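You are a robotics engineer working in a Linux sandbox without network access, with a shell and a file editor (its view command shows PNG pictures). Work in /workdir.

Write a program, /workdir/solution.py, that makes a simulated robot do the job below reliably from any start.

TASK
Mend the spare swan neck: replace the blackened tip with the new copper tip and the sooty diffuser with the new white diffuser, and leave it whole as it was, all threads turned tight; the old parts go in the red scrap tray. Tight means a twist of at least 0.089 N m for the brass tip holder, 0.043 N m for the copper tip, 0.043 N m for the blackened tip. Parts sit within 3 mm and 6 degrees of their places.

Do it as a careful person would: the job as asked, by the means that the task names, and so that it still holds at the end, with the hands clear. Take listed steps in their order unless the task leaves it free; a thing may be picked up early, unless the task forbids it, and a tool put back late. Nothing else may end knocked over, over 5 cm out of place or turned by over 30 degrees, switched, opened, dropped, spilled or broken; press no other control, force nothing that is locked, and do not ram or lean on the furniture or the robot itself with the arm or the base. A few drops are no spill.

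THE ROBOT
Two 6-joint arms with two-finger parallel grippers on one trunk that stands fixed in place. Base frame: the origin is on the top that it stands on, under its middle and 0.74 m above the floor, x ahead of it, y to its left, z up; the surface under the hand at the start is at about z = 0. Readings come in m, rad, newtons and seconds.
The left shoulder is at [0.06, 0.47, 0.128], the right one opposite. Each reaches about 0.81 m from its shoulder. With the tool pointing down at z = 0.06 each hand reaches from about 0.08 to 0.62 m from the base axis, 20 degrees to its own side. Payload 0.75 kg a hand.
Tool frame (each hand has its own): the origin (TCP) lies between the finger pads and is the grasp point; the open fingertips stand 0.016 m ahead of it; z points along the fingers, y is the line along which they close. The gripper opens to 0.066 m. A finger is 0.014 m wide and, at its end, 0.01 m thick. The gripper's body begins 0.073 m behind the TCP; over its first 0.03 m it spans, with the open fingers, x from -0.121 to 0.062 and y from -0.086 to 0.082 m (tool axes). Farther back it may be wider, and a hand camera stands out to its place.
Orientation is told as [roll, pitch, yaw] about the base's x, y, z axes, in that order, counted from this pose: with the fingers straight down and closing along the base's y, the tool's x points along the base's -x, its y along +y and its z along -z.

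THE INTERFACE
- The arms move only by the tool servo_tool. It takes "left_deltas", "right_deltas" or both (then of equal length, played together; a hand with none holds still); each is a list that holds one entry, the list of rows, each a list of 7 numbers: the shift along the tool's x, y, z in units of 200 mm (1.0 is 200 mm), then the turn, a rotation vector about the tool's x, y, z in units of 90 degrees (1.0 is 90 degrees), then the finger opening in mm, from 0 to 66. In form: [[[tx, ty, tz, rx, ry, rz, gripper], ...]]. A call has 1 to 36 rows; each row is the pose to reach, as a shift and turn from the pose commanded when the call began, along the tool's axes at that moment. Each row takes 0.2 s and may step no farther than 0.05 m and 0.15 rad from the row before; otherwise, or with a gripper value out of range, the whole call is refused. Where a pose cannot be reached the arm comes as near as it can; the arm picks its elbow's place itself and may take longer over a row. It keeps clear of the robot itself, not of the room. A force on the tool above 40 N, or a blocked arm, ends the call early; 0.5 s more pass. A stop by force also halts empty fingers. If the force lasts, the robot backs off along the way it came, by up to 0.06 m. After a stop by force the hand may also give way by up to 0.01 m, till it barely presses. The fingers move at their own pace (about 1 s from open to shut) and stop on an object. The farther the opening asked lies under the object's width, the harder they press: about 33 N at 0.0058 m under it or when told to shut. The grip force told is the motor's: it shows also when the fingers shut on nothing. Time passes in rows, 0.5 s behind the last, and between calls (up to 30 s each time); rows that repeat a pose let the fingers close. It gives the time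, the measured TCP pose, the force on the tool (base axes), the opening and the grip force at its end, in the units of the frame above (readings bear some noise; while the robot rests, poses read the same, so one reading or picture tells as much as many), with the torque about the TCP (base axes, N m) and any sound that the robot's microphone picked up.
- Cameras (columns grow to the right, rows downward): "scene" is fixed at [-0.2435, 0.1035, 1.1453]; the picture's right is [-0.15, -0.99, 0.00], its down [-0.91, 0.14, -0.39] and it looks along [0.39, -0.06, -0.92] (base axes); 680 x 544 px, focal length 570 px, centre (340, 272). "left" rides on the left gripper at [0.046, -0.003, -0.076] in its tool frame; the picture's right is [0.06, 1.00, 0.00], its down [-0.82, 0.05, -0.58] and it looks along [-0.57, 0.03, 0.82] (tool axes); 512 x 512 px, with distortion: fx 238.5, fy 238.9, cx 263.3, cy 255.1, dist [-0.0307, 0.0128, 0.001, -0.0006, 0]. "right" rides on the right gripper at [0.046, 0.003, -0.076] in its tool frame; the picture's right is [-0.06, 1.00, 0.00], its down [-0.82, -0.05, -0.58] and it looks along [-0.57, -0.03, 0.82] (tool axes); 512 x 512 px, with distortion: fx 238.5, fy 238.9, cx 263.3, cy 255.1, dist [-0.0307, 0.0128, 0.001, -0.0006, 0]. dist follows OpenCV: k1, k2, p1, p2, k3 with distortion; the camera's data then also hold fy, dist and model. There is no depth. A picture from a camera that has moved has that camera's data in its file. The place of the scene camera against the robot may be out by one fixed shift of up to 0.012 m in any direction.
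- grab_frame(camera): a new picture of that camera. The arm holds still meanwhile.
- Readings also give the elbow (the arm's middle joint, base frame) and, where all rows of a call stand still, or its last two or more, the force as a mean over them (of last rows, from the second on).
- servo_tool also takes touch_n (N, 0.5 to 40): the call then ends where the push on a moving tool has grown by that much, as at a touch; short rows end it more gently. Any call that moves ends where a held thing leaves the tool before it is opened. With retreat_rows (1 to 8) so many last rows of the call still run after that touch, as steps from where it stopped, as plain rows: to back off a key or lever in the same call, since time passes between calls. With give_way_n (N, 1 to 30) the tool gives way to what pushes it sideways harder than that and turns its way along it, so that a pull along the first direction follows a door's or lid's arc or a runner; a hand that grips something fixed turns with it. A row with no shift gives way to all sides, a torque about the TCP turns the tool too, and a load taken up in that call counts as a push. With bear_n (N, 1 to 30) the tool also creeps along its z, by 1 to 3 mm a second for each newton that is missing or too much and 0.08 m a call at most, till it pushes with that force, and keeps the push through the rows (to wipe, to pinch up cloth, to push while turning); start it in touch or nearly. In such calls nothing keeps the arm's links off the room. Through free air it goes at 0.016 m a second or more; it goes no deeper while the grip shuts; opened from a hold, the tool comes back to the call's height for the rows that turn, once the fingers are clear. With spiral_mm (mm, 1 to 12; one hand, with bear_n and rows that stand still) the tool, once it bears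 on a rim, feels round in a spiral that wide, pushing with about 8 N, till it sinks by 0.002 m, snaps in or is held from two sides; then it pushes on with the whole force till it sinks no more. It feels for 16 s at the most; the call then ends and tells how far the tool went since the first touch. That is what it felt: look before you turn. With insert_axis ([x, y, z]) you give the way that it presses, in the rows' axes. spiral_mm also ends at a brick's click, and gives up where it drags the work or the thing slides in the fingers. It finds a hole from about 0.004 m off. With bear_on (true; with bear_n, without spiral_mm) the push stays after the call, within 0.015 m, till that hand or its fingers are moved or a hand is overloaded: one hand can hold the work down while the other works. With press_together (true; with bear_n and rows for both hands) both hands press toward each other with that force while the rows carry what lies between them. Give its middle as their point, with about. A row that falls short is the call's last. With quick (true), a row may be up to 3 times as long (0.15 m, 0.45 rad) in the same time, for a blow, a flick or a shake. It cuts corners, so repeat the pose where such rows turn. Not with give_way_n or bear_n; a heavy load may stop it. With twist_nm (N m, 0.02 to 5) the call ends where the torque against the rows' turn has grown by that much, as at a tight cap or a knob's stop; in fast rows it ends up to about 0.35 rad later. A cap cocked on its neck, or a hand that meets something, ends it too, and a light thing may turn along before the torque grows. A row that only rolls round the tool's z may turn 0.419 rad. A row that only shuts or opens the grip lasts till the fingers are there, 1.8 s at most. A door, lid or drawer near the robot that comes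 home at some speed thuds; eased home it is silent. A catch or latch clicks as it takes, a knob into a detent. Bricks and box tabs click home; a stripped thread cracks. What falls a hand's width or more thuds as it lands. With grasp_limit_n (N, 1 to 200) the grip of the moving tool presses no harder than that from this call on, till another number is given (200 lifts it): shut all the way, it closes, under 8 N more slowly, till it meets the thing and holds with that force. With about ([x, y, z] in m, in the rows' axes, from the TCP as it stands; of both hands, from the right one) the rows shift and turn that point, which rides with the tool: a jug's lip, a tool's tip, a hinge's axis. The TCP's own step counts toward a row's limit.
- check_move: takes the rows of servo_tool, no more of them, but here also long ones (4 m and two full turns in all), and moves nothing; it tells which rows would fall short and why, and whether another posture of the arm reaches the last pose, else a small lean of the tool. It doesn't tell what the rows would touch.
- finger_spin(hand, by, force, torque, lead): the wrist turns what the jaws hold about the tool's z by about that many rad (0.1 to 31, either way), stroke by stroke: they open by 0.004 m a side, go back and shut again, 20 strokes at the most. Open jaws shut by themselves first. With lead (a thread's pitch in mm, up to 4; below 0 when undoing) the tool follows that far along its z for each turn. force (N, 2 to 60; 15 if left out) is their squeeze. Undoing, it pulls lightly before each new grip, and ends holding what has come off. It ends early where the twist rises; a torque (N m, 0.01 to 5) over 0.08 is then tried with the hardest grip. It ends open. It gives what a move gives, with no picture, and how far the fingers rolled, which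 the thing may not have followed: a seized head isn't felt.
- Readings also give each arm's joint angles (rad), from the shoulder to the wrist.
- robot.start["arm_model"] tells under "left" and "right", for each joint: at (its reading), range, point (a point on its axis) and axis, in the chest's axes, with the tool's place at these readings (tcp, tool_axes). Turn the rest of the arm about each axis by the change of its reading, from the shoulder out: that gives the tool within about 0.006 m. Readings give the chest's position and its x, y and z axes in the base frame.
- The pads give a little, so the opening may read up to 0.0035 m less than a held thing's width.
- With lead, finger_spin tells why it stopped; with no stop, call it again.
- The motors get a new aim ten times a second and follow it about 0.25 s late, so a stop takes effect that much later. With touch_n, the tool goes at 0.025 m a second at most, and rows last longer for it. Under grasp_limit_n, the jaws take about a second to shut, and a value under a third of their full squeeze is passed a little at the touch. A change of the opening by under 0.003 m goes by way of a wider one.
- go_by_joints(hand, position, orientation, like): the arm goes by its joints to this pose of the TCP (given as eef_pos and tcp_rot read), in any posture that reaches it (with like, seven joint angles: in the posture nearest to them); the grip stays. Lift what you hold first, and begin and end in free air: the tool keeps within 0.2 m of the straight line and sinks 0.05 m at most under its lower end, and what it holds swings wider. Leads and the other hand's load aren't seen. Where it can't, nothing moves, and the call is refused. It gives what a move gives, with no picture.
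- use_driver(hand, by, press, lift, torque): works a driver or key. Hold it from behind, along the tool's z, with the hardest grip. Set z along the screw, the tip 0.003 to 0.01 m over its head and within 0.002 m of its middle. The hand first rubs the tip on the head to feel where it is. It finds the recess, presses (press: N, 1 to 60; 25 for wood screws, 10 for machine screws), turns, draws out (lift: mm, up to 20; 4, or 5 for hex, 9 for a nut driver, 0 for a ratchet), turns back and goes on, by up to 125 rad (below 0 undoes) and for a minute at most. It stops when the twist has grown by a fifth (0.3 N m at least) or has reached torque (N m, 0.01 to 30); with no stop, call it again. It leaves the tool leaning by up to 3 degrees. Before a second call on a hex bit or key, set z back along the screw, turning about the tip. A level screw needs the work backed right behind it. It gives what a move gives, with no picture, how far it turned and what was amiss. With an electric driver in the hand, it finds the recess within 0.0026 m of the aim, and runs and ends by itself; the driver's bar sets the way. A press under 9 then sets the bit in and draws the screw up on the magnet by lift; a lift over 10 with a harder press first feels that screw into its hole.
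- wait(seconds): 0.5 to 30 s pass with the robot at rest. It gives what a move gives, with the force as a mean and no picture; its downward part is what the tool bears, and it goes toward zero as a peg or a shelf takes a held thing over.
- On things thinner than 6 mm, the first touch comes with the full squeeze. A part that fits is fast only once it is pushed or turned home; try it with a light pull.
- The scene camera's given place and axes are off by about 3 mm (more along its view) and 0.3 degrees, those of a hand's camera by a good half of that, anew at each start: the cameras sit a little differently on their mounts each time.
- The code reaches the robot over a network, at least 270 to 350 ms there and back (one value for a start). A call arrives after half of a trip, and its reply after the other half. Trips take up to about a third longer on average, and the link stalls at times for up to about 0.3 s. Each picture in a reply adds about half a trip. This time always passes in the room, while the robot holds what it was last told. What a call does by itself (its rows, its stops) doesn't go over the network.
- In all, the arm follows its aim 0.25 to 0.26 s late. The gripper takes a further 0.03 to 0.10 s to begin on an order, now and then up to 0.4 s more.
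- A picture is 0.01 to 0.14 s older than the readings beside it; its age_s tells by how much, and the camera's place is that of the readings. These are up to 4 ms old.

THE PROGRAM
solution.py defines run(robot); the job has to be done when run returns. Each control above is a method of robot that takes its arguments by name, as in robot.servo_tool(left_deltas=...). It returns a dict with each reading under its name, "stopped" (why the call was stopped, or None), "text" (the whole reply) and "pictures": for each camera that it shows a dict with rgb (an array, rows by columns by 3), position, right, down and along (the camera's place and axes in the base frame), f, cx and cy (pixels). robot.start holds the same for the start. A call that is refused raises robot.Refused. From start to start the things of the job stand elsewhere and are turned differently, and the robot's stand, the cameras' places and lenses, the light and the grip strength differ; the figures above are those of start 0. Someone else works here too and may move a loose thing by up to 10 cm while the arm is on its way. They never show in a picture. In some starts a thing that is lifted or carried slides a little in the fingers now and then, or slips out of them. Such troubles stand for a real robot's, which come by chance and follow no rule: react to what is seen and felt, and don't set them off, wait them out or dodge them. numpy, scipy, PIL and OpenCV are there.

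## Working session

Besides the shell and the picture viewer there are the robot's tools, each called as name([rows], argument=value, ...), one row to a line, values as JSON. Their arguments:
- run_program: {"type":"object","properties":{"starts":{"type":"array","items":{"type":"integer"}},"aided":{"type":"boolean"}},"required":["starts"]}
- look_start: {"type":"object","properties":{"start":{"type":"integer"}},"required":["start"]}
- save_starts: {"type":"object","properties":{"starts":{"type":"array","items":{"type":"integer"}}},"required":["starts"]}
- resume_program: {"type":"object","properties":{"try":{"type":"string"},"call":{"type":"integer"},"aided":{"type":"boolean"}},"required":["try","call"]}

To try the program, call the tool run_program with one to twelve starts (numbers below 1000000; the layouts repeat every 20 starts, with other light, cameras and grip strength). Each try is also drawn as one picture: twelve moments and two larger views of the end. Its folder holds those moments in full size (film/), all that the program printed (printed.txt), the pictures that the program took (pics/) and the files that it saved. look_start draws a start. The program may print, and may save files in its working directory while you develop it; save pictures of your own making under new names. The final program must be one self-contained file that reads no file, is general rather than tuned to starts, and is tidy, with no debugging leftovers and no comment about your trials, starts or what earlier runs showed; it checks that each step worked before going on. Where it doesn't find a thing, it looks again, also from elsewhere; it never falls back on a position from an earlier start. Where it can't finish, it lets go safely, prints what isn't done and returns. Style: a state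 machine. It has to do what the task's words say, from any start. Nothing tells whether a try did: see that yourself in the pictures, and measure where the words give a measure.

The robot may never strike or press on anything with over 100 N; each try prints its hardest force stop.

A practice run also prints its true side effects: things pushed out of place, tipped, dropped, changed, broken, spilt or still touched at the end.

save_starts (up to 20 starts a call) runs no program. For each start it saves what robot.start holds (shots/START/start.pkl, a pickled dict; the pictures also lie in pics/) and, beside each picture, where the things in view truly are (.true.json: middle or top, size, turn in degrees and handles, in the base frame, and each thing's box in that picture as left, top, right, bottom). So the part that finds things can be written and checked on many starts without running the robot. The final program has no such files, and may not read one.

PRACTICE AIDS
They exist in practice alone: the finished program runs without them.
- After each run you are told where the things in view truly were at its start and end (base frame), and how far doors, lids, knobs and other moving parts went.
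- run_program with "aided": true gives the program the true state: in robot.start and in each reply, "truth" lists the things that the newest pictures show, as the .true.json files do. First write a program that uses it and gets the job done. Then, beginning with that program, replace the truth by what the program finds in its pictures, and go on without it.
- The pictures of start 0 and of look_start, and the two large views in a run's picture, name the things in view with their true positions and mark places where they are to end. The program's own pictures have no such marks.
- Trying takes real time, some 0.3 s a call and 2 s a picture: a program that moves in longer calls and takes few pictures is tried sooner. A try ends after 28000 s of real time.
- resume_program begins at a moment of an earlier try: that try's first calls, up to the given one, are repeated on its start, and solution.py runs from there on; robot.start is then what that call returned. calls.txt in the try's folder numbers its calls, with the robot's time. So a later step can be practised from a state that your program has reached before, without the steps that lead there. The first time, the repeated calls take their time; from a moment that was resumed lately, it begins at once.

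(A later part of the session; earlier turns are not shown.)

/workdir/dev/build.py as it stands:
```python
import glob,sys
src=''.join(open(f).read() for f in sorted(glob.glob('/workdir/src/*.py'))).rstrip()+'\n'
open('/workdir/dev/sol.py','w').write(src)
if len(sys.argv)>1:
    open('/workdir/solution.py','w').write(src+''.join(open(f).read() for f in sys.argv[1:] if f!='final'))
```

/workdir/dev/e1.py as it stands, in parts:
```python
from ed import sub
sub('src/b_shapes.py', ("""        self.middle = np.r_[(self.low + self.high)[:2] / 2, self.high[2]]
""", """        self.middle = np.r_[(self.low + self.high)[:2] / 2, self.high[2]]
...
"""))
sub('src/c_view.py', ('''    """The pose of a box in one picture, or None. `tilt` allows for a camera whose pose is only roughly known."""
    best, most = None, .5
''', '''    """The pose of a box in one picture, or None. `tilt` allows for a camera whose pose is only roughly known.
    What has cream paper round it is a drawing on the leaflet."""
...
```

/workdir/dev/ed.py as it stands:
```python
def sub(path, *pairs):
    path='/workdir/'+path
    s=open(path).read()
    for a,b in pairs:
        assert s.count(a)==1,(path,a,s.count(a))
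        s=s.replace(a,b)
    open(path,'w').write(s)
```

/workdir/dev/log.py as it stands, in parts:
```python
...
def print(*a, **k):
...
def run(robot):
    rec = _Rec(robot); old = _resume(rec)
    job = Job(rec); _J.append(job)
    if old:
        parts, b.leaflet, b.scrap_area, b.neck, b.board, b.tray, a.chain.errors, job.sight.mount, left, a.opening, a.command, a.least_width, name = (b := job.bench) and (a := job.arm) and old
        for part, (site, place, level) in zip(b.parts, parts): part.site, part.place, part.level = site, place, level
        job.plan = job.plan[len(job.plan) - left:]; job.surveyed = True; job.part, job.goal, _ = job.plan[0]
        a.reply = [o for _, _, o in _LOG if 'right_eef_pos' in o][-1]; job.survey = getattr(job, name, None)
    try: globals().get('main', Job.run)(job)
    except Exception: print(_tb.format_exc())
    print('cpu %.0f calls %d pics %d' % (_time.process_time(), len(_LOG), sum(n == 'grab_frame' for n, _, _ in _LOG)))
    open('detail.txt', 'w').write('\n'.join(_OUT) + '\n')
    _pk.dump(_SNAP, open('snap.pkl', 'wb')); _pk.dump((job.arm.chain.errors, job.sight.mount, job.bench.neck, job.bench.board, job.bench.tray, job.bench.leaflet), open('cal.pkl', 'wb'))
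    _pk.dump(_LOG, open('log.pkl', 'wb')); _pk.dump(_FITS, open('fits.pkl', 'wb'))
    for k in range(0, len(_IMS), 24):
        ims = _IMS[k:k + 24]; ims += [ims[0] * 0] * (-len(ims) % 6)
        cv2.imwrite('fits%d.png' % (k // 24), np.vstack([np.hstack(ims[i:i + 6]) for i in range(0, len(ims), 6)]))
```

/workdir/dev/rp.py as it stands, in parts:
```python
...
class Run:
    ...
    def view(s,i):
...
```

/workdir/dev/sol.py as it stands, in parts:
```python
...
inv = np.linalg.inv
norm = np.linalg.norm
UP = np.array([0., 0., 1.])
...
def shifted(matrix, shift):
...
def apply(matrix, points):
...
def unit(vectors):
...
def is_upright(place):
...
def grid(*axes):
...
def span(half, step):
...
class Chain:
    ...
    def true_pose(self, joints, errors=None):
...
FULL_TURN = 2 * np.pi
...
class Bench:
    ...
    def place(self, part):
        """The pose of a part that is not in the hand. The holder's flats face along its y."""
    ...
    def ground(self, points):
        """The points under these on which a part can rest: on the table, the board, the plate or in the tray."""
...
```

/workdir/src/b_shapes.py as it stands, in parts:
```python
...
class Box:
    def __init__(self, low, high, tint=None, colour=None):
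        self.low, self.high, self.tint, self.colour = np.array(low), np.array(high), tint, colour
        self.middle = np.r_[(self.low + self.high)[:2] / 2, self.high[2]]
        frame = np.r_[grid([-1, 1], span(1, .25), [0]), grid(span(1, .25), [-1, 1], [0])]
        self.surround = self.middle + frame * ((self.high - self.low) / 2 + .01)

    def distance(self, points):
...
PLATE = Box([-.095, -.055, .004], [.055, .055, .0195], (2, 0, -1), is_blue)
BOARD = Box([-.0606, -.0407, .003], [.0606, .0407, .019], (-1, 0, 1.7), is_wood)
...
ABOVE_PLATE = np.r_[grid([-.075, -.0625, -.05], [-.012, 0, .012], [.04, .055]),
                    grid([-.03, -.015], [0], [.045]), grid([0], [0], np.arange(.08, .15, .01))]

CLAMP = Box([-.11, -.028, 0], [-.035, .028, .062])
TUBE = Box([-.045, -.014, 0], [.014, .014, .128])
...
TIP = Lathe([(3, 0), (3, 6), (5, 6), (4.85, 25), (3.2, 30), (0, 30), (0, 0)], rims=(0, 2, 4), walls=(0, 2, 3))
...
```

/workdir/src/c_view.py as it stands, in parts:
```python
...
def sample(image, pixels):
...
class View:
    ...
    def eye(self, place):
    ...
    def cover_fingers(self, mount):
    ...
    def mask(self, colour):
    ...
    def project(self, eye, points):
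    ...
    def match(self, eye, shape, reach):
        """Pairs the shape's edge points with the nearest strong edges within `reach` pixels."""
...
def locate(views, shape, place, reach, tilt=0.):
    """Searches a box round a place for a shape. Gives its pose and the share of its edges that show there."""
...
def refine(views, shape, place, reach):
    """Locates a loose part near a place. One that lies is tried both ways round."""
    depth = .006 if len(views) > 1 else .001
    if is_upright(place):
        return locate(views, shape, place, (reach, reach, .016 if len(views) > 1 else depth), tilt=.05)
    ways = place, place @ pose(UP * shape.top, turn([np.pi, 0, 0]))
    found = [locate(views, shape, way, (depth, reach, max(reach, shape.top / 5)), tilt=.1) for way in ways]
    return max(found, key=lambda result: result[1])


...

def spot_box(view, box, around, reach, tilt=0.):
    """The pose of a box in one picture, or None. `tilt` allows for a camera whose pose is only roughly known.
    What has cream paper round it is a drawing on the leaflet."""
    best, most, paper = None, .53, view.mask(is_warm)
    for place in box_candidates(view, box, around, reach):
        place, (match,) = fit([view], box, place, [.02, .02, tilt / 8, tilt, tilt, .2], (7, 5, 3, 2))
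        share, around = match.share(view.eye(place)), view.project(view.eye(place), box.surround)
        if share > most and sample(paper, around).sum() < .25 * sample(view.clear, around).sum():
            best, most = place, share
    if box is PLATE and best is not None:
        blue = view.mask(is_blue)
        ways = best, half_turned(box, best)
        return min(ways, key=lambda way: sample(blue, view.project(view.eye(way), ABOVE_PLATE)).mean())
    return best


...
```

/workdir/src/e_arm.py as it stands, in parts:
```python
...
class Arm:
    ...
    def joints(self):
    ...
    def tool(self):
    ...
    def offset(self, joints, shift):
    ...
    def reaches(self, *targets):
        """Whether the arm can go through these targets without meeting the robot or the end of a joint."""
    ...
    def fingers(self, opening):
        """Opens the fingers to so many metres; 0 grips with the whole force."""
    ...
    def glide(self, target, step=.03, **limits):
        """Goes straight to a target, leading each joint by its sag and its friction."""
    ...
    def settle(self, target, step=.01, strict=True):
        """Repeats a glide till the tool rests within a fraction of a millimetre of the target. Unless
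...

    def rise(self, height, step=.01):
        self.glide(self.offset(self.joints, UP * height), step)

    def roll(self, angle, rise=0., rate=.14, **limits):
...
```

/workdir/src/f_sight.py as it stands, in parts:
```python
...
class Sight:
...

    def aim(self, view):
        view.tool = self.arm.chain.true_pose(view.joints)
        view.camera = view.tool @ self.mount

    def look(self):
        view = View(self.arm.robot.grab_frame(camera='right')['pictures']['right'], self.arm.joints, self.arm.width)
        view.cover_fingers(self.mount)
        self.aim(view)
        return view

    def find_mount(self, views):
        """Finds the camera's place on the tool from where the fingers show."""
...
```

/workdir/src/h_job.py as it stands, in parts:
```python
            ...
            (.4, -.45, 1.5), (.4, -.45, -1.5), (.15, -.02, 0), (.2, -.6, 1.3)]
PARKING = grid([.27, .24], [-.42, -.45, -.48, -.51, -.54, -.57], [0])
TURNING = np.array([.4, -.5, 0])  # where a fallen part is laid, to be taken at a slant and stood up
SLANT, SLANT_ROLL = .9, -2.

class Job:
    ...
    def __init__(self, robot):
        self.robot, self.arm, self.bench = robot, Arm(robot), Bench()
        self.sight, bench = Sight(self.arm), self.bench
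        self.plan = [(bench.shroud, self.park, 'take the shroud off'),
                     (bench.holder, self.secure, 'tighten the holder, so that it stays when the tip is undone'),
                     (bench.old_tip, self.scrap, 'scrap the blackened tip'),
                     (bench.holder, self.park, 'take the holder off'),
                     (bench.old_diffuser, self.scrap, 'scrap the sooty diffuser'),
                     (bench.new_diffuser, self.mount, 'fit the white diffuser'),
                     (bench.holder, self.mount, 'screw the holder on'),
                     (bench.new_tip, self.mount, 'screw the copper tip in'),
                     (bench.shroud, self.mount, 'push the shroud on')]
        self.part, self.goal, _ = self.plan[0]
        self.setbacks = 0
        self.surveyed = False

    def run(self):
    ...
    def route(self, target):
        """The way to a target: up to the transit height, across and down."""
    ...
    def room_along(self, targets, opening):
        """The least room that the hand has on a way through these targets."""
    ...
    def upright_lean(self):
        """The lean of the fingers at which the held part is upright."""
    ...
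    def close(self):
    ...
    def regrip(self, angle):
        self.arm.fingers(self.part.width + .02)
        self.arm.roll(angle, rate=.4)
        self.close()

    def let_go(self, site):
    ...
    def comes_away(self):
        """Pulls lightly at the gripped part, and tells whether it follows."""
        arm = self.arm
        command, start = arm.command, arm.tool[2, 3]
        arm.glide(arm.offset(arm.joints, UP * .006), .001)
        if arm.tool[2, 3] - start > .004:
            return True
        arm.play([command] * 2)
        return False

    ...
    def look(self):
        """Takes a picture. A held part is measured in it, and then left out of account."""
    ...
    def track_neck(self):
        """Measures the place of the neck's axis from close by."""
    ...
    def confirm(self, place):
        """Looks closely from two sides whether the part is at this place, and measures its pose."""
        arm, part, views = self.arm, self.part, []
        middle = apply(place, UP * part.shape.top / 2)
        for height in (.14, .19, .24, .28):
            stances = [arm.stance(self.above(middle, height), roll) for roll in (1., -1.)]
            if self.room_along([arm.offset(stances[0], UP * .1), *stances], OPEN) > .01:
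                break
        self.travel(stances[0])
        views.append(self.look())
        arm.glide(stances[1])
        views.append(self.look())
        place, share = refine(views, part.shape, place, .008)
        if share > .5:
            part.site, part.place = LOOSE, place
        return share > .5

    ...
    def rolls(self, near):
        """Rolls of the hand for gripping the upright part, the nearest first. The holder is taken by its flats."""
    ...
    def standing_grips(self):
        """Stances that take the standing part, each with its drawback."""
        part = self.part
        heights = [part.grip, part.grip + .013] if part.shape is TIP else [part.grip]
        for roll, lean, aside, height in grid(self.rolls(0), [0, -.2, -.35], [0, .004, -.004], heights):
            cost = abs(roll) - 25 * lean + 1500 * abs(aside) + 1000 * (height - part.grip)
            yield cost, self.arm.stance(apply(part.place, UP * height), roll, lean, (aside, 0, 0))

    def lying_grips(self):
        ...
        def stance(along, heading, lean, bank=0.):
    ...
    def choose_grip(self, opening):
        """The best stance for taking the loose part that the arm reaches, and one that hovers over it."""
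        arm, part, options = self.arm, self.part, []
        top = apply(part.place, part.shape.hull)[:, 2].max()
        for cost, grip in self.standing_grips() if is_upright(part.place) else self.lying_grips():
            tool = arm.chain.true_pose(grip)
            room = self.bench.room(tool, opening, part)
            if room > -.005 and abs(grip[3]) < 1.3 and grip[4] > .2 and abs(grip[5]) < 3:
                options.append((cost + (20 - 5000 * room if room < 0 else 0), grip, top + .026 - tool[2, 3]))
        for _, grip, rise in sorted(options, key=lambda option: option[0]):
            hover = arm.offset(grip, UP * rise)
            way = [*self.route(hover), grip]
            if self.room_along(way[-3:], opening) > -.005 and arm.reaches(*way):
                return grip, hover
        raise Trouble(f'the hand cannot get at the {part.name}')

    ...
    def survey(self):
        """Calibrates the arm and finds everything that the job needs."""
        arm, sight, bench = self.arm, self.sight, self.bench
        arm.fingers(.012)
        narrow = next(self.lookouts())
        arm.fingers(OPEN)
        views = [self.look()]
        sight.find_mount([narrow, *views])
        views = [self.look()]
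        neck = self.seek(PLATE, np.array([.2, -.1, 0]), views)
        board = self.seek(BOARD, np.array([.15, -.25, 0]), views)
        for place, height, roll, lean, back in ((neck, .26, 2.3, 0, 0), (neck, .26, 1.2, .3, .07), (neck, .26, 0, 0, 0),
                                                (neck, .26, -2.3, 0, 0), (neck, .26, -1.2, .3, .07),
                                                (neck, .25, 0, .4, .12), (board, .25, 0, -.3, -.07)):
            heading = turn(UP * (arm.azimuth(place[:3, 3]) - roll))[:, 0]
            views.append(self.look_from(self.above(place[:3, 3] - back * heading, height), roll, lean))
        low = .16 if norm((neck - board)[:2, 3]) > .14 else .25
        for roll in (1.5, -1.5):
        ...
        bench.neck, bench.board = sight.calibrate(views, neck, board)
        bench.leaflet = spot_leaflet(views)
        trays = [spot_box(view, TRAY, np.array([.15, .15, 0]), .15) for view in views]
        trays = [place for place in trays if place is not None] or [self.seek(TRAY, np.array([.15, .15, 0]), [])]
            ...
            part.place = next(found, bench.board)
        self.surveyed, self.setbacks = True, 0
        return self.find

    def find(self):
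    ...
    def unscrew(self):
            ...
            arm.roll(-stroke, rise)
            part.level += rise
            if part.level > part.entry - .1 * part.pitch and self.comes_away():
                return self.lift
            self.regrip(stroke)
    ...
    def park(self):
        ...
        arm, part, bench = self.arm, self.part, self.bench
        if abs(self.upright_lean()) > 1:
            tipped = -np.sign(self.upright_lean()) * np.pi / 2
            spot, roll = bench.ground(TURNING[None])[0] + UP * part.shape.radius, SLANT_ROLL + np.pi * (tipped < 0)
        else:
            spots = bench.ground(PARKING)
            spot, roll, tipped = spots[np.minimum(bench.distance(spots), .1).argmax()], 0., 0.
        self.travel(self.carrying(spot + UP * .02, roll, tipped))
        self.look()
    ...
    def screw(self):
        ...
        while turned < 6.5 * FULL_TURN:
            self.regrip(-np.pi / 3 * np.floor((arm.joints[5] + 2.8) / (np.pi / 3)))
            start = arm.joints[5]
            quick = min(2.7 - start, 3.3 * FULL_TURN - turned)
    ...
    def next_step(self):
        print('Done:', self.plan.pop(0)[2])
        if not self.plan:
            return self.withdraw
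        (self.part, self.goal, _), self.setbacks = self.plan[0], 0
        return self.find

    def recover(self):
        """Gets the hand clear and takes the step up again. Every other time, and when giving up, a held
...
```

```bash
cd /workdir/dev && cat > e2.py <<'E'
from ed import sub
sub('src/b_shapes.py', ("""        frame = np.r_[grid([-1, 1], span(1, .25), [0]), grid(span(1, .25), [-1, 1], [0])]
        self.surround = self.middle + frame * ((self.high - self.low) / 2 + .01)
""", ""), ("""                    grid([-.03, -.015], [0], [.045]), grid([0], [0], np.arange(.08, .15, .01))]
""", """                    grid([-.03, -.015], [0], [.045]), grid([0], [0], np.arange(.08, .15, .01))]
ROUND_PLATE = np.r_[grid([-.105, .065], span(.06, .015), [.01]), grid(span(.08, .016) - .02, [-.065, .065], [.01])]
"""))
sub('src/c_view.py', ('''only roughly known.
    What has cream paper round it is a drawing on the leaflet."""
    best, most, paper = None, .53, view.mask(is_warm)
''', '''only roughly known."""
    best, most = None, .53
'''), ("""        share, around = match.share(view.eye(place)), view.project(view.eye(place), box.surround)
        if share > most and sample(paper, around).sum() < .25 * sample(view.clear, around).sum():
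            best, most = place, share
""", """        share = match.share(view.eye(place))
        if share > most and not (box is PLATE and is_drawing(view, place)):
            best, most = place, share
"""), ("""def spot_box(""", '''def is_drawing(view, plate):
    """The leaflet has pictures of the plate. They have cream paper round them."""
    pixels = view.project(view.eye(plate), ROUND_PLATE)
    return sample(view.mask(is_warm), pixels).sum() > .27 * sample(view.clear, pixels).sum()


def spot_box('''))
sub('src/e_arm.py', ('''    def rise(self, height, step=.01):
        self.glide(self.offset(self.joints, UP * height), step)
''', '''    def backed(self, joints, height):
        """The stance that lies so much higher, back along the fingers if they lean."""
        along = self.chain.true_pose(joints)[:3, 2]
        return self.offset(joints, height * (UP if along[2] < -.99 else along / min(along[2], -.5)))

    def rise(self, height, step=.01):
        self.glide(self.backed(self.joints, height), step)
'''))
sub('src/h_job.py',
("""PARKING = grid([.27, .24], [-.42, -.45, -.48, -.51, -.54, -.57], [0])
TURNING = np.array([.4, -.5, 0])  # where a fallen part is laid, to be taken at a slant and stood up
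""", """TURNING = np.array([[.4, -.5, 0], [.39, -.61, 0]])  # where a fallen part is laid, to be taken at a slant
PARKING = np.r_[grid([.27], [-.42, -.54], [0]), TURNING, [[.27, -.66, 0]]]
"""),
("""        self.setbacks = 0
        self.surveyed = False
""", """        self.setbacks, self.grips = 0, []  # of the present step
        self.surveyed = False
"""),
("""        self.arm.fingers(self.part.width + .02)
        self.arm.roll(angle, rate=.4)
        self.close()
""", """        \"\"\"Takes the part anew with the wrist turned, and centred on the neck, which may have crept.\"\"\"
        arm, part = self.arm, self.part
        arm.fingers(part.width + .02)
        arm.roll(angle, rate=.4)
        self.track_neck()
        target = arm.stance(self.bench.neck[:3, 3] + UP * (part.level + part.grip), arm.joints[5])
        if norm((arm.chain.true_pose(target) - arm.tool)[:2, 3]) > .0009:
            arm.settle(target)
        self.close()
"""),
("""        arm.glide(arm.offset(arm.joints, UP * .006), .001)
        if arm.tool[2, 3] - start > .004:
""", """        arm.glide(arm.offset(arm.joints, UP * .004), .001)
        if arm.tool[2, 3] - start > .002:
"""),
("""        place, share = refine(views, part.shape, place, .008)
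""", """        place, share = refine(views, part.shape, place, .01)
"""),
("""        for roll, lean, aside, height in grid(self.rolls(0), [0, -.2, -.35], [0, .004, -.004], heights):
            cost = abs(roll) - 25 * lean + 1500 * abs(aside) + 1000 * (height - part.grip)
            yield cost, self.arm.stance(apply(part.place, UP * height), roll, lean, (aside, 0, 0))
""", """        for roll, lean, aside, height in grid(self.rolls(0), [0, -.2, -.35, -.5], [0, .0045, -.0045], heights):
            cost = abs(roll) * (1 - 30 * lean) - 20 * lean + 1500 * abs(aside) + 1000 * (height - part.grip)
            yield cost, self.arm.stance(apply(part.place, UP * (height - .011)), roll, lean, (aside, 0, .011))
"""),
("""        \"\"\"The best stance for taking the loose part that the arm reaches, and one that hovers over it.\"\"\"
""", """        \"\"\"The best stance for taking the loose part that the arm reaches with some leeway toward its shoulder,
        and one that hovers over it. Grips that have been tried count as worse.\"\"\"
"""),
("""                options.append((cost + (20 - 5000 * room if room < 0 else 0), grip, top + .026 - tool[2, 3]))
        for _, grip, rise in sorted(options, key=lambda option: option[0]):
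            hover = arm.offset(grip, UP * rise)
            way = [*self.route(hover), grip]
            if self.room_along(way[-3:], opening) > -.005 and arm.reaches(*way):
                return grip, hover
""", """                cost += (20 - 5000 * room if room < 0 else 0) + 4 * sum(norm(grip - old) < .1 for old in self.grips)
                options.append((cost, grip, top + .026 - tool[2, 3]))
        inward = .006 * unit((arm.chain.shoulder - part.place[:3, 3]) * [1, 1, 0])
        for _, grip, rise in sorted(options, key=lambda option: option[0]):
            hover = arm.backed(grip, rise)
            way = [*self.route(hover), grip]
            nearer = [arm.offset(joints, inward) for joints in (grip, arm.backed(grip, rise / 2), hover)]
            if self.room_along(way[-3:], opening) > -.005 and arm.reaches(*way, *nearer):
                self.grips.append(grip)
                return grip, hover
"""),
("""        views = [self.look()]
        sight.find_mount([narrow, *views])
        views = [self.look()]
""", """        views = [self.look()]
        sight.find_mount([narrow, *views])
        sight.aim(views[0])
"""),
("""        self.surveyed, self.setbacks = True, 0
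        return self.find
""", """        if BOARD.distance(apply(inv(bench.board), bench.new_tip.place[:3, 3])) < .02:
            self.plan.insert(0, (bench.new_tip, self.park, 'move the copper tip, which the board could knock over'))
        self.surveyed = True
        return self.take_up
"""),
("""            if part.level > part.entry - .1 * part.pitch and self.comes_away():
""", """            if part.level > part.entry + .3 * part.pitch and self.comes_away():
"""),
("""        if abs(self.upright_lean()) > 1:
            tipped = -np.sign(self.upright_lean()) * np.pi / 2
            spot, roll = bench.ground(TURNING[None])[0] + UP * part.shape.radius, SLANT_ROLL + np.pi * (tipped < 0)
        else:
            spots = bench.ground(PARKING)
            spot, roll, tipped = spots[np.minimum(bench.distance(spots), .1).argmax()], 0., 0.
""", """        spots, roll, tipped = bench.ground(PARKING), 0., 0.
        if abs(self.upright_lean()) > 1:
            tipped = -np.sign(self.upright_lean()) * np.pi / 2
            spots, roll = bench.ground(TURNING) + UP * part.shape.radius, SLANT_ROLL + np.pi * (tipped < 0)
        spot = spots[np.minimum(bench.distance(spots), .1).argmax()]
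"""),
("""            self.regrip(-np.pi / 3 * np.floor((arm.joints[5] + 2.8) / (np.pi / 3)))
""", """            part.level = max(part.entry - part.pitch * turned / FULL_TURN, part.seat)
            self.regrip(-np.pi / 3 * np.floor((arm.joints[5] + 2.8) / (np.pi / 3)))
"""),
("""        print('Done:', self.plan.pop(0)[2])
        if not self.plan:
            return self.withdraw
        (self.part, self.goal, _), self.setbacks = self.plan[0], 0
        return self.find
""", """        print('Done:', self.plan.pop(0)[2])
        return self.take_up if self.plan else self.withdraw

    def take_up(self):
        (self.part, self.goal, _), self.setbacks, self.grips = self.plan[0], 0, []
        return self.find
"""))
E
python3 e2.py && sed -i "s/    def aim(self, view):/    def aim(self, view):/" ../src/f_sight.py && python3 - <<'E'
from ed import sub
sub('src/f_sight.py', ("""        view.camera = view.tool @ self.mount
""", """        view.camera = view.tool @ self.mount
        view.cover_fingers(self.mount)
"""), ("""        view.cover_fingers(self.mount)
        self.aim(view)
        return view
""", """        self.aim(view)
        return view
"""))
sub('dev/log.py', ("""        job.plan = job.plan[len(job.plan) - left:]; job.surveyed""", """        job.plan.insert(0, (b.new_tip, job.park, 'move tip')); job.plan = job.plan[len(job.plan) - left:]; job.surveyed"""))
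E
python3 build.py && cat > t40.py <<'E'
from rp import *
R=Run('036_start1');j=R.job;j.arm.chain.errors=np.zeros(8)
print(spot_box(R.view(6),PLATE,np.array([.2,-.1,0]),.22,.1)[:3,3])
# two-view confirms with the wider depth search
import glob
for n in ('036_start0','036_start19','036_start3','036_start5'):
    R=Run(n)
    for who,ns,cams,sh,P,share,mount in R.F:
        if who=='refine' and is_upright(P):
            vs=[R.view(i) for i in ns];t=time.process_time();Q,s=refine(vs,globals()[sh[0]],shifted(P,[.006,-.005,.011]),.01)
            print(n,sh,ns,np.round((Q-P)[:3,3]*1000,1),'%.2f %.2f'%(share,s),np.round(np.degrees(Q[:2,2]),1),'%.1fs'%(time.process_time()-t))
E
python3 t40.py
```

```text
[ 0.16 -0.08  0.  ]
036_start0 ['DIFFUSER'] [217, 219] [0.3 0.3 0. ] 0.84 0.82 [-1.2 -2.1] 0.3s
036_start0 ['HOLDER'] [263, 265] [-0.  -0.1  0.2] 0.80 0.82 [0.2 0.4] 0.3s
036_start0 ['TIP'] [376, 378] [-0.1 -0.   0.2] 0.84 0.84 [ 0.4 -0.4] 0.2s
036_start0 ['SHROUD'] [488, 490] [-0.1 -0.1 -0. ] 0.75 0.76 [0.4 0.3] 0.8s
036_start19 ['DIFFUSER'] [199, 201] [ 0.3 -0.1  0. ] 0.83 0.83 [-0.3 -0.2] 0.3s
036_start19 ['HOLDER'] [239, 241] [ 0.1  0.1 -0. ] 0.81 0.80 [ 0.  -0.7] 0.4s
036_start19 ['TIP'] [345, 347] [-2.4 -1.3 -2.8] 0.47 0.47 [-2.9  0.7] 0.2s
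036_start3 ['DIFFUSER'] [198, 200] [0.2 0.2 0. ] 0.83 0.88 [-0.2 -1.8] 0.2s
036_start3 ['HOLDER'] [239, 241] [-0.1  0.1  0.2] 0.85 0.86 [ 0.7 -0.5] 0.3s
036_start3 ['TIP'] [382, 384] [0.1 0.  0.3] 0.84 0.83 [0.  0.2] 0.2s
036_start3 ['TIP'] [420, 422] [0.1 0.  0.1] 0.85 0.85 [-0.4 -0.2] 0.3s
036_start3 ['TIP'] [458, 460] [ 0.   0.  -0.1] 0.85 0.85 [-0.3 -0.3] 0.2s
036_start3 ['TIP'] [496, 498] [0.1 0.  0.3] 0.88 0.86 [-0.8 -0.3] 0.3s
036_start3 ['TIP'] [534, 536] [-0.  -0.1  0.3] 0.84 0.83 [0.  0.3] 0.2s
036_start3 ['TIP'] [572, 574] [0.1 0.  0.1] 0.86 0.83 [-0.2 -0.2] 0.3s
036_start3 ['TIP'] [610, 612] [ 0.1 -0.   0.5] 0.83 0.84 [-0.6  0.2] 0.2s
036_start5 ['DIFFUSER'] [203, 205] [0.5 0.3 0.1] 0.76 0.78 [-0.7 -2.6] 0.2s
036_start5 ['HOLDER'] [247, 249] [-0.1  0.   0. ] 0.84 0.81 [ 0.6 -0.4] 0.3s
036_start5 ['TIP'] [360, 362] [0.1 0.  0.4] 0.95 0.96 [-0.9  0.1] 0.2s
036_start5 ['SHROUD'] [467, 469] [-0.1  0.   0. ] 0.65 0.66 [ 1.  -0.2] 0.7s
```

```bash
cd /workdir/dev && python3 - <<'E'
from ed import sub
sub('src/c_view.py', ("""        return locate(views, shape, place, (reach, reach, .016 if len(views) > 1 else depth), tilt=.05)
""", """        return locate(views, shape, place, (reach, reach, .016 if len(views) > 1 else depth), .05 * (shape is TIP))
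"""))
E
python3 build.py log.py && python3 t36.py | head -8
```

```text
shroud [ 0.27 -0.45 -0.  ] [ 0.1  -0.3   2.52 -0.03  0.93 -0.02] [-0. -0. -1.] 37.5 1.8s
shroud [ 0.39 -0.46  0.01] [-0.43  0.58  1.75  0.57  1.55 -2.61] [-0.26  0.74 -0.62] 2.1 0.5s
shroud [ 0.26 -0.4   0.01] [ 0.28 -0.07  2.45 -0.03  0.78  0.26] [-0. -0. -1.] 1.5 0.5s
shroud [ 0.34 -0.41  0.01] [ 0.28 -0.07  2.45 -0.03  0.78 -2.74] [-0. -0. -1.] 1.5 0.5s
shroud [ 0.27 -0.31  0.01] [ 0.66  0.08  2.26 -0.03  0.82  2.93] [-0. -0. -1.] 1.1 0.5s
shroud [ 0.28 -0.24  0.01] [ 0.89  0.2   2.09 -0.03  0.88  2.51] [-0. -0. -1.] 1.5 0.5s
shroud [ 0.26 -0.16  0.01] [ 0.83  0.21  2.06  0.23  0.72 -2.52] [-0.    0.25 -0.97] 1.8 0.5s
copper tip [ 0.27 -0.45 -0.  ] [ 0.1  -0.22  2.57 -0.03  0.8  -0.02] [-0. -0. -1.] 9.5 3.5s
```

run_program(starts=[1,3,19,10,15,8], aided=true)

```text
start 1: the program ran to its end; ended at 1287 s after 585 calls; force stops 0; side effects: none; picture: runs/039_start1/film.png
truly, at the start (base frame, m): swan neck holder middle [0.153, -0.068, 0.075], turned -55.0 degrees; white diffuser middle [0.149, -0.249, 0.028], turned -88.0 degrees; copper tip middle [0.062, -0.344, 0.015], turned -33.0 degrees; nickel gas shroud middle [0.168, -0.09, 0.154], turned -55.0 degrees; blackened tip middle [0.168, -0.09, 0.179], turned -55.0 degrees; red scrap tray top [0.163, 0.141, 0.004], turned -93.0 degrees; spares board middle [0.15, -0.277, 0.013], turned -88.0 degrees
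truly, at the end (base frame, m): swan neck holder middle [0.152, -0.071, 0.075], turned -58.0 degrees; copper tip middle [0.166, -0.094, 0.179], turned 94.0 degrees; nickel gas shroud middle [0.166, -0.094, 0.154], turned -60.0 degrees; blackened tip middle [0.164, 0.153, 0.009], turned -9.0 degrees; sooty diffuser middle [0.165, 0.128, 0.012], turned -50.0 degrees; red scrap tray top [0.164, 0.146, 0.004], turned -93.0 degrees; spares board middle [0.151, -0.278, 0.013], turned -88.0 degrees; neck leaflet middle [0.44, -0.052, 0.133], turned -108.0 degrees
cpu 69 calls 586 pics 105

start 3: the program ran to its end; ended at 1922 s after 861 calls; force stops 0; side effects: none; picture: runs/039_start3/film.png
truly, at the start (base frame, m): swan neck holder middle [0.18, -0.064, 0.075], turned -144.0 degrees; white diffuser middle [0.109, -0.234, 0.028], turned -106.0 degrees; copper tip middle [0.13, -0.366, 0.015], turned -117.0 degrees; nickel gas shroud middle [0.159, -0.079, 0.154], turned -144.0 degrees; blackened tip middle [0.159, -0.079, 0.179], turned -144.0 degrees; red scrap tray top [0.157, 0.155, 0.004], turned -104.0 degrees; spares board middle [0.101, -0.261, 0.013], turned -106.0 degrees; neck leaflet middle [0.447, -0.086, 0.133], turned -91.0 degrees
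truly, at the end (base frame, m): swan neck holder middle [0.179, -0.066, 0.075], turned -142.0 degrees; white diffuser middle [0.158, -0.083, 0.136], turned -109.0 degrees; brass tip holder middle [0.158, -0.082, 0.157], turned 128.0 degrees; copper tip middle [0.158, -0.082, 0.179], turned 42.0 degrees; nickel gas shroud middle [0.28, -0.418, 0.042], turned 178.0 degrees; blackened tip middle [0.16, 0.165, 0.009], turned 170.0 degrees; sooty diffuser middle [0.153, 0.139, 0.012], turned -141.0 degrees; red scrap tray top [0.157, 0.158, 0.004], turned -104.0 degrees; spares board middle [0.101, -0.261, 0.013], turned -106.0 degrees; neck leaflet middle [0.447, -0.086, 0.133], turned -91.0 degrees
[39] heard: thud
park: the part has slipped out of the fingers
grip_loose: the arm was held up (out of reach)
[530] heard: thud
mount: the part has slipped out of the fingers
mount: the part has slipped out of the fingers
grip_loose: the shroud has moved
grip_loose: the shroud has moved
park: the part has slipped out of the fingers
grip_loose: the shroud has moved
park: the shroud does not stand where it was put
find: the shroud is not to be seen
Not done: push the shroud on
cpu 129 calls 862 pics 159

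start 19: the program ran to its end; ended at 361 s after 224 calls; force stops 0; side effects: none; picture: runs/039_start19/film.png
truly, at the start (base frame, m): swan neck holder middle [0.192, -0.068, 0.075], turned -113.0 degrees; white diffuser middle [0.091, -0.254, 0.028], turned -69.0 degrees; copper tip middle [0.071, -0.324, 0.029], turned -24.0 degrees; nickel gas shroud middle [0.181, -0.093, 0.154], turned -113.0 degrees; blackened tip middle [0.181, -0.093, 0.179], turned -113.0 degrees; red scrap tray top [0.165, 0.156, 0.004], turned -118.0 degrees; spares board middle [0.101, -0.28, 0.013], turned -69.0 degrees; neck leaflet middle [0.463, -0.086, 0.133], turned -100.0 degrees
truly, at the end (base frame, m): swan neck holder middle [0.192, -0.068, 0.075], turned -113.0 degrees; white diffuser middle [0.09, -0.254, 0.028], turned -68.0 degrees; copper tip middle [0.062, -0.341, 0.005], turned -9.0 degrees; nickel gas shroud middle [0.181, -0.093, 0.154], turned -113.0 degrees; blackened tip middle [0.181, -0.093, 0.179], turned -113.0 degrees; red scrap tray top [0.165, 0.156, 0.004], turned -118.0 degrees; spares board middle [0.101, -0.28, 0.013], turned -68.0 degrees; neck leaflet middle [0.463, -0.086, 0.133], turned -100.0 degrees
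grip_loose: the fingers have not closed on the copper tip
grip_loose: the copper tip has moved
grip_loose: the hand cannot get at the copper tip
grip_loose: the hand cannot get at the copper tip
grip_loose: the hand cannot get at the copper tip
grip_loose: the hand cannot get at the copper tip
grip_loose: the hand cannot get at the copper tip
Not done: move the copper tip, which the board could knock over; take the shroud off; tighten the holder, so that it stays when the tip is undone; scrap the blackened tip; take the holder off; scrap the sooty diffuser; fit the white diffuser; screw the holder on; screw the copper tip in; push the shroud on
cpu 50 calls 225 pics 30

start 10: the program ran to its end; ended at 1116 s after 498 calls; force stops 0; side effects: pressed on monitor with the arm or base; picture: runs/039_start10/film.png
truly, at the start (base frame, m): swan neck holder middle [0.209, -0.039, 0.075], turned -86.0 degrees; white diffuser middle [0.112, -0.216, 0.028], turned -86.0 degrees; nickel gas shroud middle [0.211, -0.066, 0.154], turned -86.0 degrees; red scrap tray top [0.105, 0.138, 0.004], turned -103.0 degrees; neck leaflet middle [0.433, -0.071, 0.133], turned -97.0 degrees; spares board middle [0.114, -0.244, 0.013], turned -86.0 degrees
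truly, at the end (base frame, m): swan neck holder middle [0.209, -0.04, 0.075], turned -87.0 degrees; white diffuser middle [0.21, -0.067, 0.136], turned -96.0 degrees; brass tip holder middle [0.21, -0.066, 0.157], turned 180.0 degrees; copper tip middle [0.463, -0.602, 0.005], turned -4.0 degrees; nickel gas shroud middle [0.269, -0.546, 0.042], turned -176.0 degrees; blackened tip middle [0.107, 0.151, 0.009], turned -6.0 degrees; sooty diffuser middle [0.103, 0.127, 0.012], turned -87.0 degrees; red scrap tray top [0.105, 0.141, 0.004], turned -103.0 degrees
grip_loose: the fingers have not closed on the copper tip
grip_loose: the fingers have not closed on the copper tip
grip_loose: the copper tip has moved
recover: the arm was held up (stopped in row 7 (right hand): the arm was blocked (forearm on something outside); the commanded pose is now the measured one)
recover: the arm was held up (stopped in row 7 (right hand): the arm was blocked (forearm on something outside); the commanded pose is now the measured one)
recover: the arm was held up (stopped in row 6 (right hand): the arm was blocked (forearm on something outside); the commanded pose is now the measured one)
recover: the arm was held up (stopped in row 7 (right hand): the arm was blocked (forearm on something outside); the commanded pose is now the measured one)
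recover: the arm was held up (stopped in row 4 (right hand): the arm was blocked (forearm on something outside); the commanded pose is now the measured one)
recover: the arm was held up (stopped in row 5 (right hand): the arm was blocked (forearm on something outside); the commanded pose is now the measured one)
recover: the arm was held up (stopped in row 4 (right hand): the arm was blocked (forearm on something outside); the commanded pose is now the measured one)
Not done: screw the copper tip in; push the shroud on
cpu 51 calls 499 pics 91

start 15: the program ran to its end; ended at 1219 s after 593 calls; force stops 0; side effects: none; picture: runs/039_start15/film.png
truly, at the start (base frame, m): swan neck holder middle [0.186, -0.061, 0.075], turned -33.0 degrees; white diffuser middle [0.141, -0.213, 0.028], turned -82.0 degrees; copper tip middle [0.085, -0.346, 0.015], turned 11.0 degrees; nickel gas shroud middle [0.208, -0.076, 0.154], turned -33.0 degrees; red scrap tray top [0.169, 0.146, 0.004], turned -97.0 degrees; spares board middle [0.145, -0.24, 0.013], turned -82.0 degrees; neck leaflet middle [0.421, -0.053, 0.133], turned -91.0 degrees
truly, at the end (base frame, m): swan neck holder middle [0.186, -0.063, 0.075], turned -35.0 degrees; nickel gas shroud middle [0.208, -0.079, 0.154], turned -34.0 degrees; blackened tip middle [0.171, 0.155, 0.009], turned -10.0 degrees; sooty diffuser middle [0.167, 0.125, 0.012], turned -24.0 degrees; red scrap tray top [0.17, 0.15, 0.004], turned -97.0 degrees; spares board middle [0.145, -0.24, 0.013], turned -82.0 degrees; neck leaflet middle [0.421, -0.053, 0.133], turned -91.0 degrees
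cpu 51 calls 594 pics 95

start 8: the program ran to its end; ended at 1169 s after 543 calls; force stops 0; side effects: none; picture: runs/039_start8/film.png
truly, at the start (base frame, m): swan neck holder middle [0.188, -0.036, 0.075], turned -65.0 degrees; white diffuser middle [0.158, -0.193, 0.028], turned -94.0 degrees; copper tip middle [0.052, -0.332, 0.015], turned 20.0 degrees; nickel gas shroud middle [0.199, -0.06, 0.154], turned -65.0 degrees; red scrap tray top [0.13, 0.143, 0.004], turned -92.0 degrees; spares board middle [0.156, -0.221, 0.013], turned -94.0 degrees; neck leaflet middle [0.454, -0.046, 0.133], turned -85.0 degrees
truly, at the end (base frame, m): swan neck holder middle [0.188, -0.038, 0.075], turned -66.0 degrees; copper tip middle [0.198, -0.062, 0.179], turned 179.0 degrees; nickel gas shroud middle [0.198, -0.062, 0.154], turned -79.0 degrees; blackened tip middle [0.129, 0.154, 0.009], turned -7.0 degrees; sooty diffuser middle [0.131, 0.122, 0.012], turned -35.0 degrees; red scrap tray top [0.13, 0.145, 0.004], turned -92.0 degrees; spares board middle [0.155, -0.22, 0.013], turned -94.0 degrees; neck leaflet middle [0.454, -0.046, 0.133], turned -85.0 degrees
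[493] heard: thud
mount: the part has slipped out of the fingers
cpu 47 calls 544 pics 96
```

```bash
cd /workdir && head -30 runs/039_start10/detail.txt | cut -c1-210; echo ...; grep -A60 'Done: screw the holder on' runs/039_start10/detail.txt | cut -c1-230
```

```text
    errors [-0.   0.7 -1.   3.4  1.1  0.6 -1.3  1. ] [200.7 -58.9  -1.4] [ 108.5 -239.2   -2.1]
    candidates [24] [([105.0, -211.0, 18.0], [0.0, 0.0, 1.0]), ([101.0, -208.0, 18.0], [0.0, -0.0, 1.0])]
    candidates [24] [([63.0, -267.0, -2.0], [0.0, 0.0, 1.0])]
  [24] t=57 -> take_up  tool [ 123.9 -241.8  161.6] w 0.0659 
    refine [31] at [  65.2 -266.6   -1.5] moved [2.2 0.2 0.7] tilt [0.3 0.5] share 0.78
  [31] t=88 -> grip_loose  tool [  64.  -266.3  139.3] w 0.0500 swan [209 -39  75]/-86/0 white[ 112 -216   28]/-86/0 nicke[211 -66 154]/-86/0 red s[105 138  14]/-103/0 coppe[  71 -270   15]/80/0 black[211 -66 1
    grip 1 [1.54, -0.28, 2.57, -0.06, 0.84, -0.01] z [-0.0, -0.0, -1.0] room 2.1
    grip_loose [37] at [  65.9 -265.9   -1.5] moved [ 0.7  0.7 -0. ] tilt [0.3 0.5] share 0.84
  [39] t=107 -> lift  tool [  66.1 -265.9   36.4] w 0.0082 swan [209 -39  75]/-86/0 white[ 112 -216   28]/-86/0 nicke[211 -66 154]/-86/0 red s[105 138  14]/-103/0 coppe[  72 -270   15]/80/0 black[211 -66 179]/-
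    look [42] at [  65.6 -264.8   25.2] moved [ 0.5  0.  -0.8] tilt [0.  0.2] share 0.46
  [42] t=112 -> deliver  tool [  65.6 -265.4   64. ] w 0.0082 
    look [46] at [ 270.5 -420.1   17.7] moved [ 0.4 -0.  -0.6] tilt [-0.  0.] share 0.43
    lower left -0.6 calls 1 [False]
    park [53] at [ 276.7 -417.1   -2.5] moved [3.  1.2 0. ] tilt [-1.1 -0.3] share 0.57
  [53] t=136 -> next_step  tool [ 271.4 -419.    57. ] w 0.0286 swan [209 -39  75]/-86/0 white[ 112 -216   28]/-85/0 nicke[211 -66 154]/-86/0 coppe[ 286 -421    5]/-72/90 black[211 -66 179]/-86/0 brass[211 -66 
Done: move the copper tip, which the board could knock over
  [54] t=138 -> grip_mounted  tool [ 271.4 -419.    57.1] w 0.0508 
    track_neck [60] at [200.9 -58.7  -1.4] moved [-0.2 -0.1 -0. ] tilt [-0. -0.] share 0.89
  [64] t=157 -> lift  tool [200.9 -58.8 163.5] w 0.0269 swan [209 -39  75]/-86/0 white[ 112 -216   28]/-85/0 nicke[210 -66 154]/-86/0 red s[105 138  14]/-103/0 coppe[ 286 -421    5]/-72/90 black[211 -66 179]/-8
      [65] heard: pop
    look [67] at [199.9 -61.4 205.1] moved [-0.4 -0.   0.7] tilt [0.2 0.6] share 0.65
  [67] t=164 -> deliver  tool [200.2 -60.5 257.4] w 0.0269 
    look [71] at [ 268.  -539.2   17.9] moved [-0.2 -0.   0.2] tilt [ 0.1 -0.1] share 0.68
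    lower left 2.2 calls 1 [True]
    park [78] at [ 270.  -539.9    0.3] moved [-0.5  0.2 -0. ] tilt [-0. -0.] share 0.78
  [78] t=188 -> next_step  tool [ 270.  -540.4  114.3] w 0.0469 swan [209 -39  75]/-86/0 white[ 112 -216   28]/-85/0 nicke[ 269 -546   42]/-176/0 coppe[ 286 -421    5]/-72/90 black[211 -66 179]/-86/0 brass[211 
Done: take the shroud off
  [79] t=190 -> grip_mounted  tool [ 270.2 -540.4  114.4] w 0.0500 
    track_neck [85] at [200.8 -59.2  -1.4] moved [ 0.1 -0.2  0. ] tilt [-0. -0.] share 0.65
  [87] t=206 -> secure  tool [201.1 -58.7 165.5] w 0.0139 
...
Done: screw the holder on
    refine [391] at [ 276.9 -416.5  -13.1] moved [  0.    0.5 -10.6] tilt [0.7 0.6] share 0.51
  [391] t=894 -> grip_loose  tool [ 276.5 -417.2  140.6] w 0.0499 swan [209 -40  75]/-87/0 white[210 -67 136]/-96/0 nicke[ 269 -546   42]/-176/0 coppe[ 286 -421    5]/-72/90 black[107 151   9]/-6/90 brass[210 -66 157]/180/0 sooty[
    grip 1 [0.24, -0.17, 2.52, -0.06, 0.78, -0.01] z [-0.0, -0.0, -1.0] room 5.6
    grip_loose [397] at [ 279.9 -416.3  -13.1] moved [ 3.  -0.5  0. ] tilt [0.7 0.6] share 0.54
grip_loose: the fingers have not closed on the copper tip
  [405] t=925 -> find  tool [ 280.2 -417.3  150. ] w 0.0211 
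    refine [412] at [ 276.5 -417.4  -13.5] moved [-3.6 -0.2 -0.4] tilt [2.3 1.1] share 0.60
  [412] t=941 -> grip_loose  tool [ 280.4 -415.9  140.8] w 0.0499 swan [209 -40  75]/-87/0 white[210 -67 136]/-96/0 nicke[ 269 -546   42]/-176/0 coppe[ 287 -423    5]/-77/90 black[107 151   9]/-6/90 brass[210 -66 157]/180/0 sooty[
    grip 1 [0.24, -0.17, 2.52, -0.06, 0.78, -0.31] z [-0.0, -0.0, -1.0] room 5.2
    grip_loose [418] at [ 279.9 -416.7  -13.7] moved [ 3.5 -0.2  0. ] tilt [2.3 1.1] share 0.45
grip_loose: the fingers have not closed on the copper tip
  [425] t=969 -> find  tool [ 281.1 -416.9  150. ] w 0.0211 
    refine [432] at [ 279.4 -420.5  -13.5] moved [-1.4 -3.6  0. ] tilt [1.2 1.3] share 0.47
    candidates [435] [([273.0, -425.0, 3.0], [0.8, 0.5, 0.0]), ([273.0, -424.0, 3.0], [0.9, 0.5, -0.0]), ([276.0, -428.0, 3.0], [0.7, 0.7, 0.0])]
    refine [439] at [ 273.5 -424.     3.5] moved [-0.5  0.5  0.6] tilt [49.  29.7] share 0.88
    refine [439] at [ 299.5 -408.2    4.1] moved [-0.7  0.1 -1. ] tilt [-48.9 -29.9] share 0.67
  [439] t=1005 -> grip_loose  tool [ 285.6 -417.2  140.6] w 0.0500 swan [209 -40  75]/-87/0 white[210 -67 136]/-96/0 nicke[ 269 -546   42]/-176/0 coppe[ 288 -424    5]/120/90 black[107 151   9]/-6/90 brass[210 -66 157]/180/0 sooty
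    grip 4 [0.24, -0.1, 2.49, -0.06, 0.74, -0.32] z [-0.0, -0.0, -1.0] room 1.0
    grip_loose [448] at [ 274.7 -424.6    3.5] moved [ 0.  -1.1  0.7] tilt [49.  29.7] share 0.83
  [454] t=1029 -> lift  tool [ 292.3 -414.7   17.2] w 0.0085 swan [209 -40  75]/-87/0 white[210 -67 136]/-96/0 nicke[ 269 -546   42]/-176/0 coppe[ 289 -424    5]/120/90 black[107 151   9]/-6/90 brass[210 -66 157]/180/0 sooty[103 1
    look [457] at [ 277.2 -423.9   30. ] moved [0.3 0.  1.6] tilt [49.  29.6] share 0.36
  [457] t=1034 -> deliver  tool [ 293.  -414.3   44.1] w 0.0085 
    look [461] at [ 389.6 -610.8   22.3] moved [ 0.4 -0.   0.9] tilt [  1.4 -57.3] share 0.59
    lower left 1.9 calls 1 [True]
  [466] t=1058 -> find  tool [ 391.1 -630.5   40.4] w 0.0286 
    refine [471] at [ 390.2 -609.8    3.8] moved [ 1.2 -0.2 -0.7] tilt [  1.3 -57.3] share 0.89
    refine [471] at [ 390.7 -640.     4.4] moved [0.7 0.5 0.5] tilt [-0.5 57.3] share 0.68
  [471] t=1068 -> grip_loose  tool [ 391.  -625.7  139.6] w 0.0506 swan [209 -40  75]/-87/0 white[210 -67 136]/-96/0 nicke[ 269 -546   42]/-176/0 coppe[ 388 -633    5]/1/90 black[107 151   9]/-6/90 brass[210 -66 157]/180/0 sooty[1
    grip 1 [-0.77, 0.66, 1.6, 0.53, 1.59, -2.57] z [-0.02, 0.78, -0.62] room 3.4
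    grip_loose [477] at [ 390.2 -609.8    3.8] moved [0. 0. 0.] tilt [  1.3 -57.3] share 0.00
grip_loose: the copper tip has moved
recover: the arm was held up (stopped in row 7 (right hand): the arm was blocked (forearm on something outside); the commanded pose is now the measured one)
recover: the arm was held up (stopped in row 7 (right hand): the arm was blocked (forearm on something outside); the commanded pose is now the measured one)
recover: the arm was held up (stopped in row 6 (right hand): the arm was blocked (forearm on something outside); the commanded pose is now the measured one)
recover: the arm was held up (stopped in row 7 (right hand): the arm was blocked (forearm on something outside); the commanded pose is now the measured one)
recover: the arm was held up (stopped in row 4 (right hand): the arm was blocked (forearm on something outside); the commanded pose is now the measured one)
recover: the arm was held up (stopped in row 5 (right hand): the arm was blocked (forearm on something outside); the commanded pose is now the measured one)
recover: the arm was held up (stopped in row 4 (right hand): the arm was blocked (forearm on something outside); the commanded pose is now the measured one)
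Not done: screw the copper tip in; push the shroud on
cpu 51 calls 499 pics 91
```

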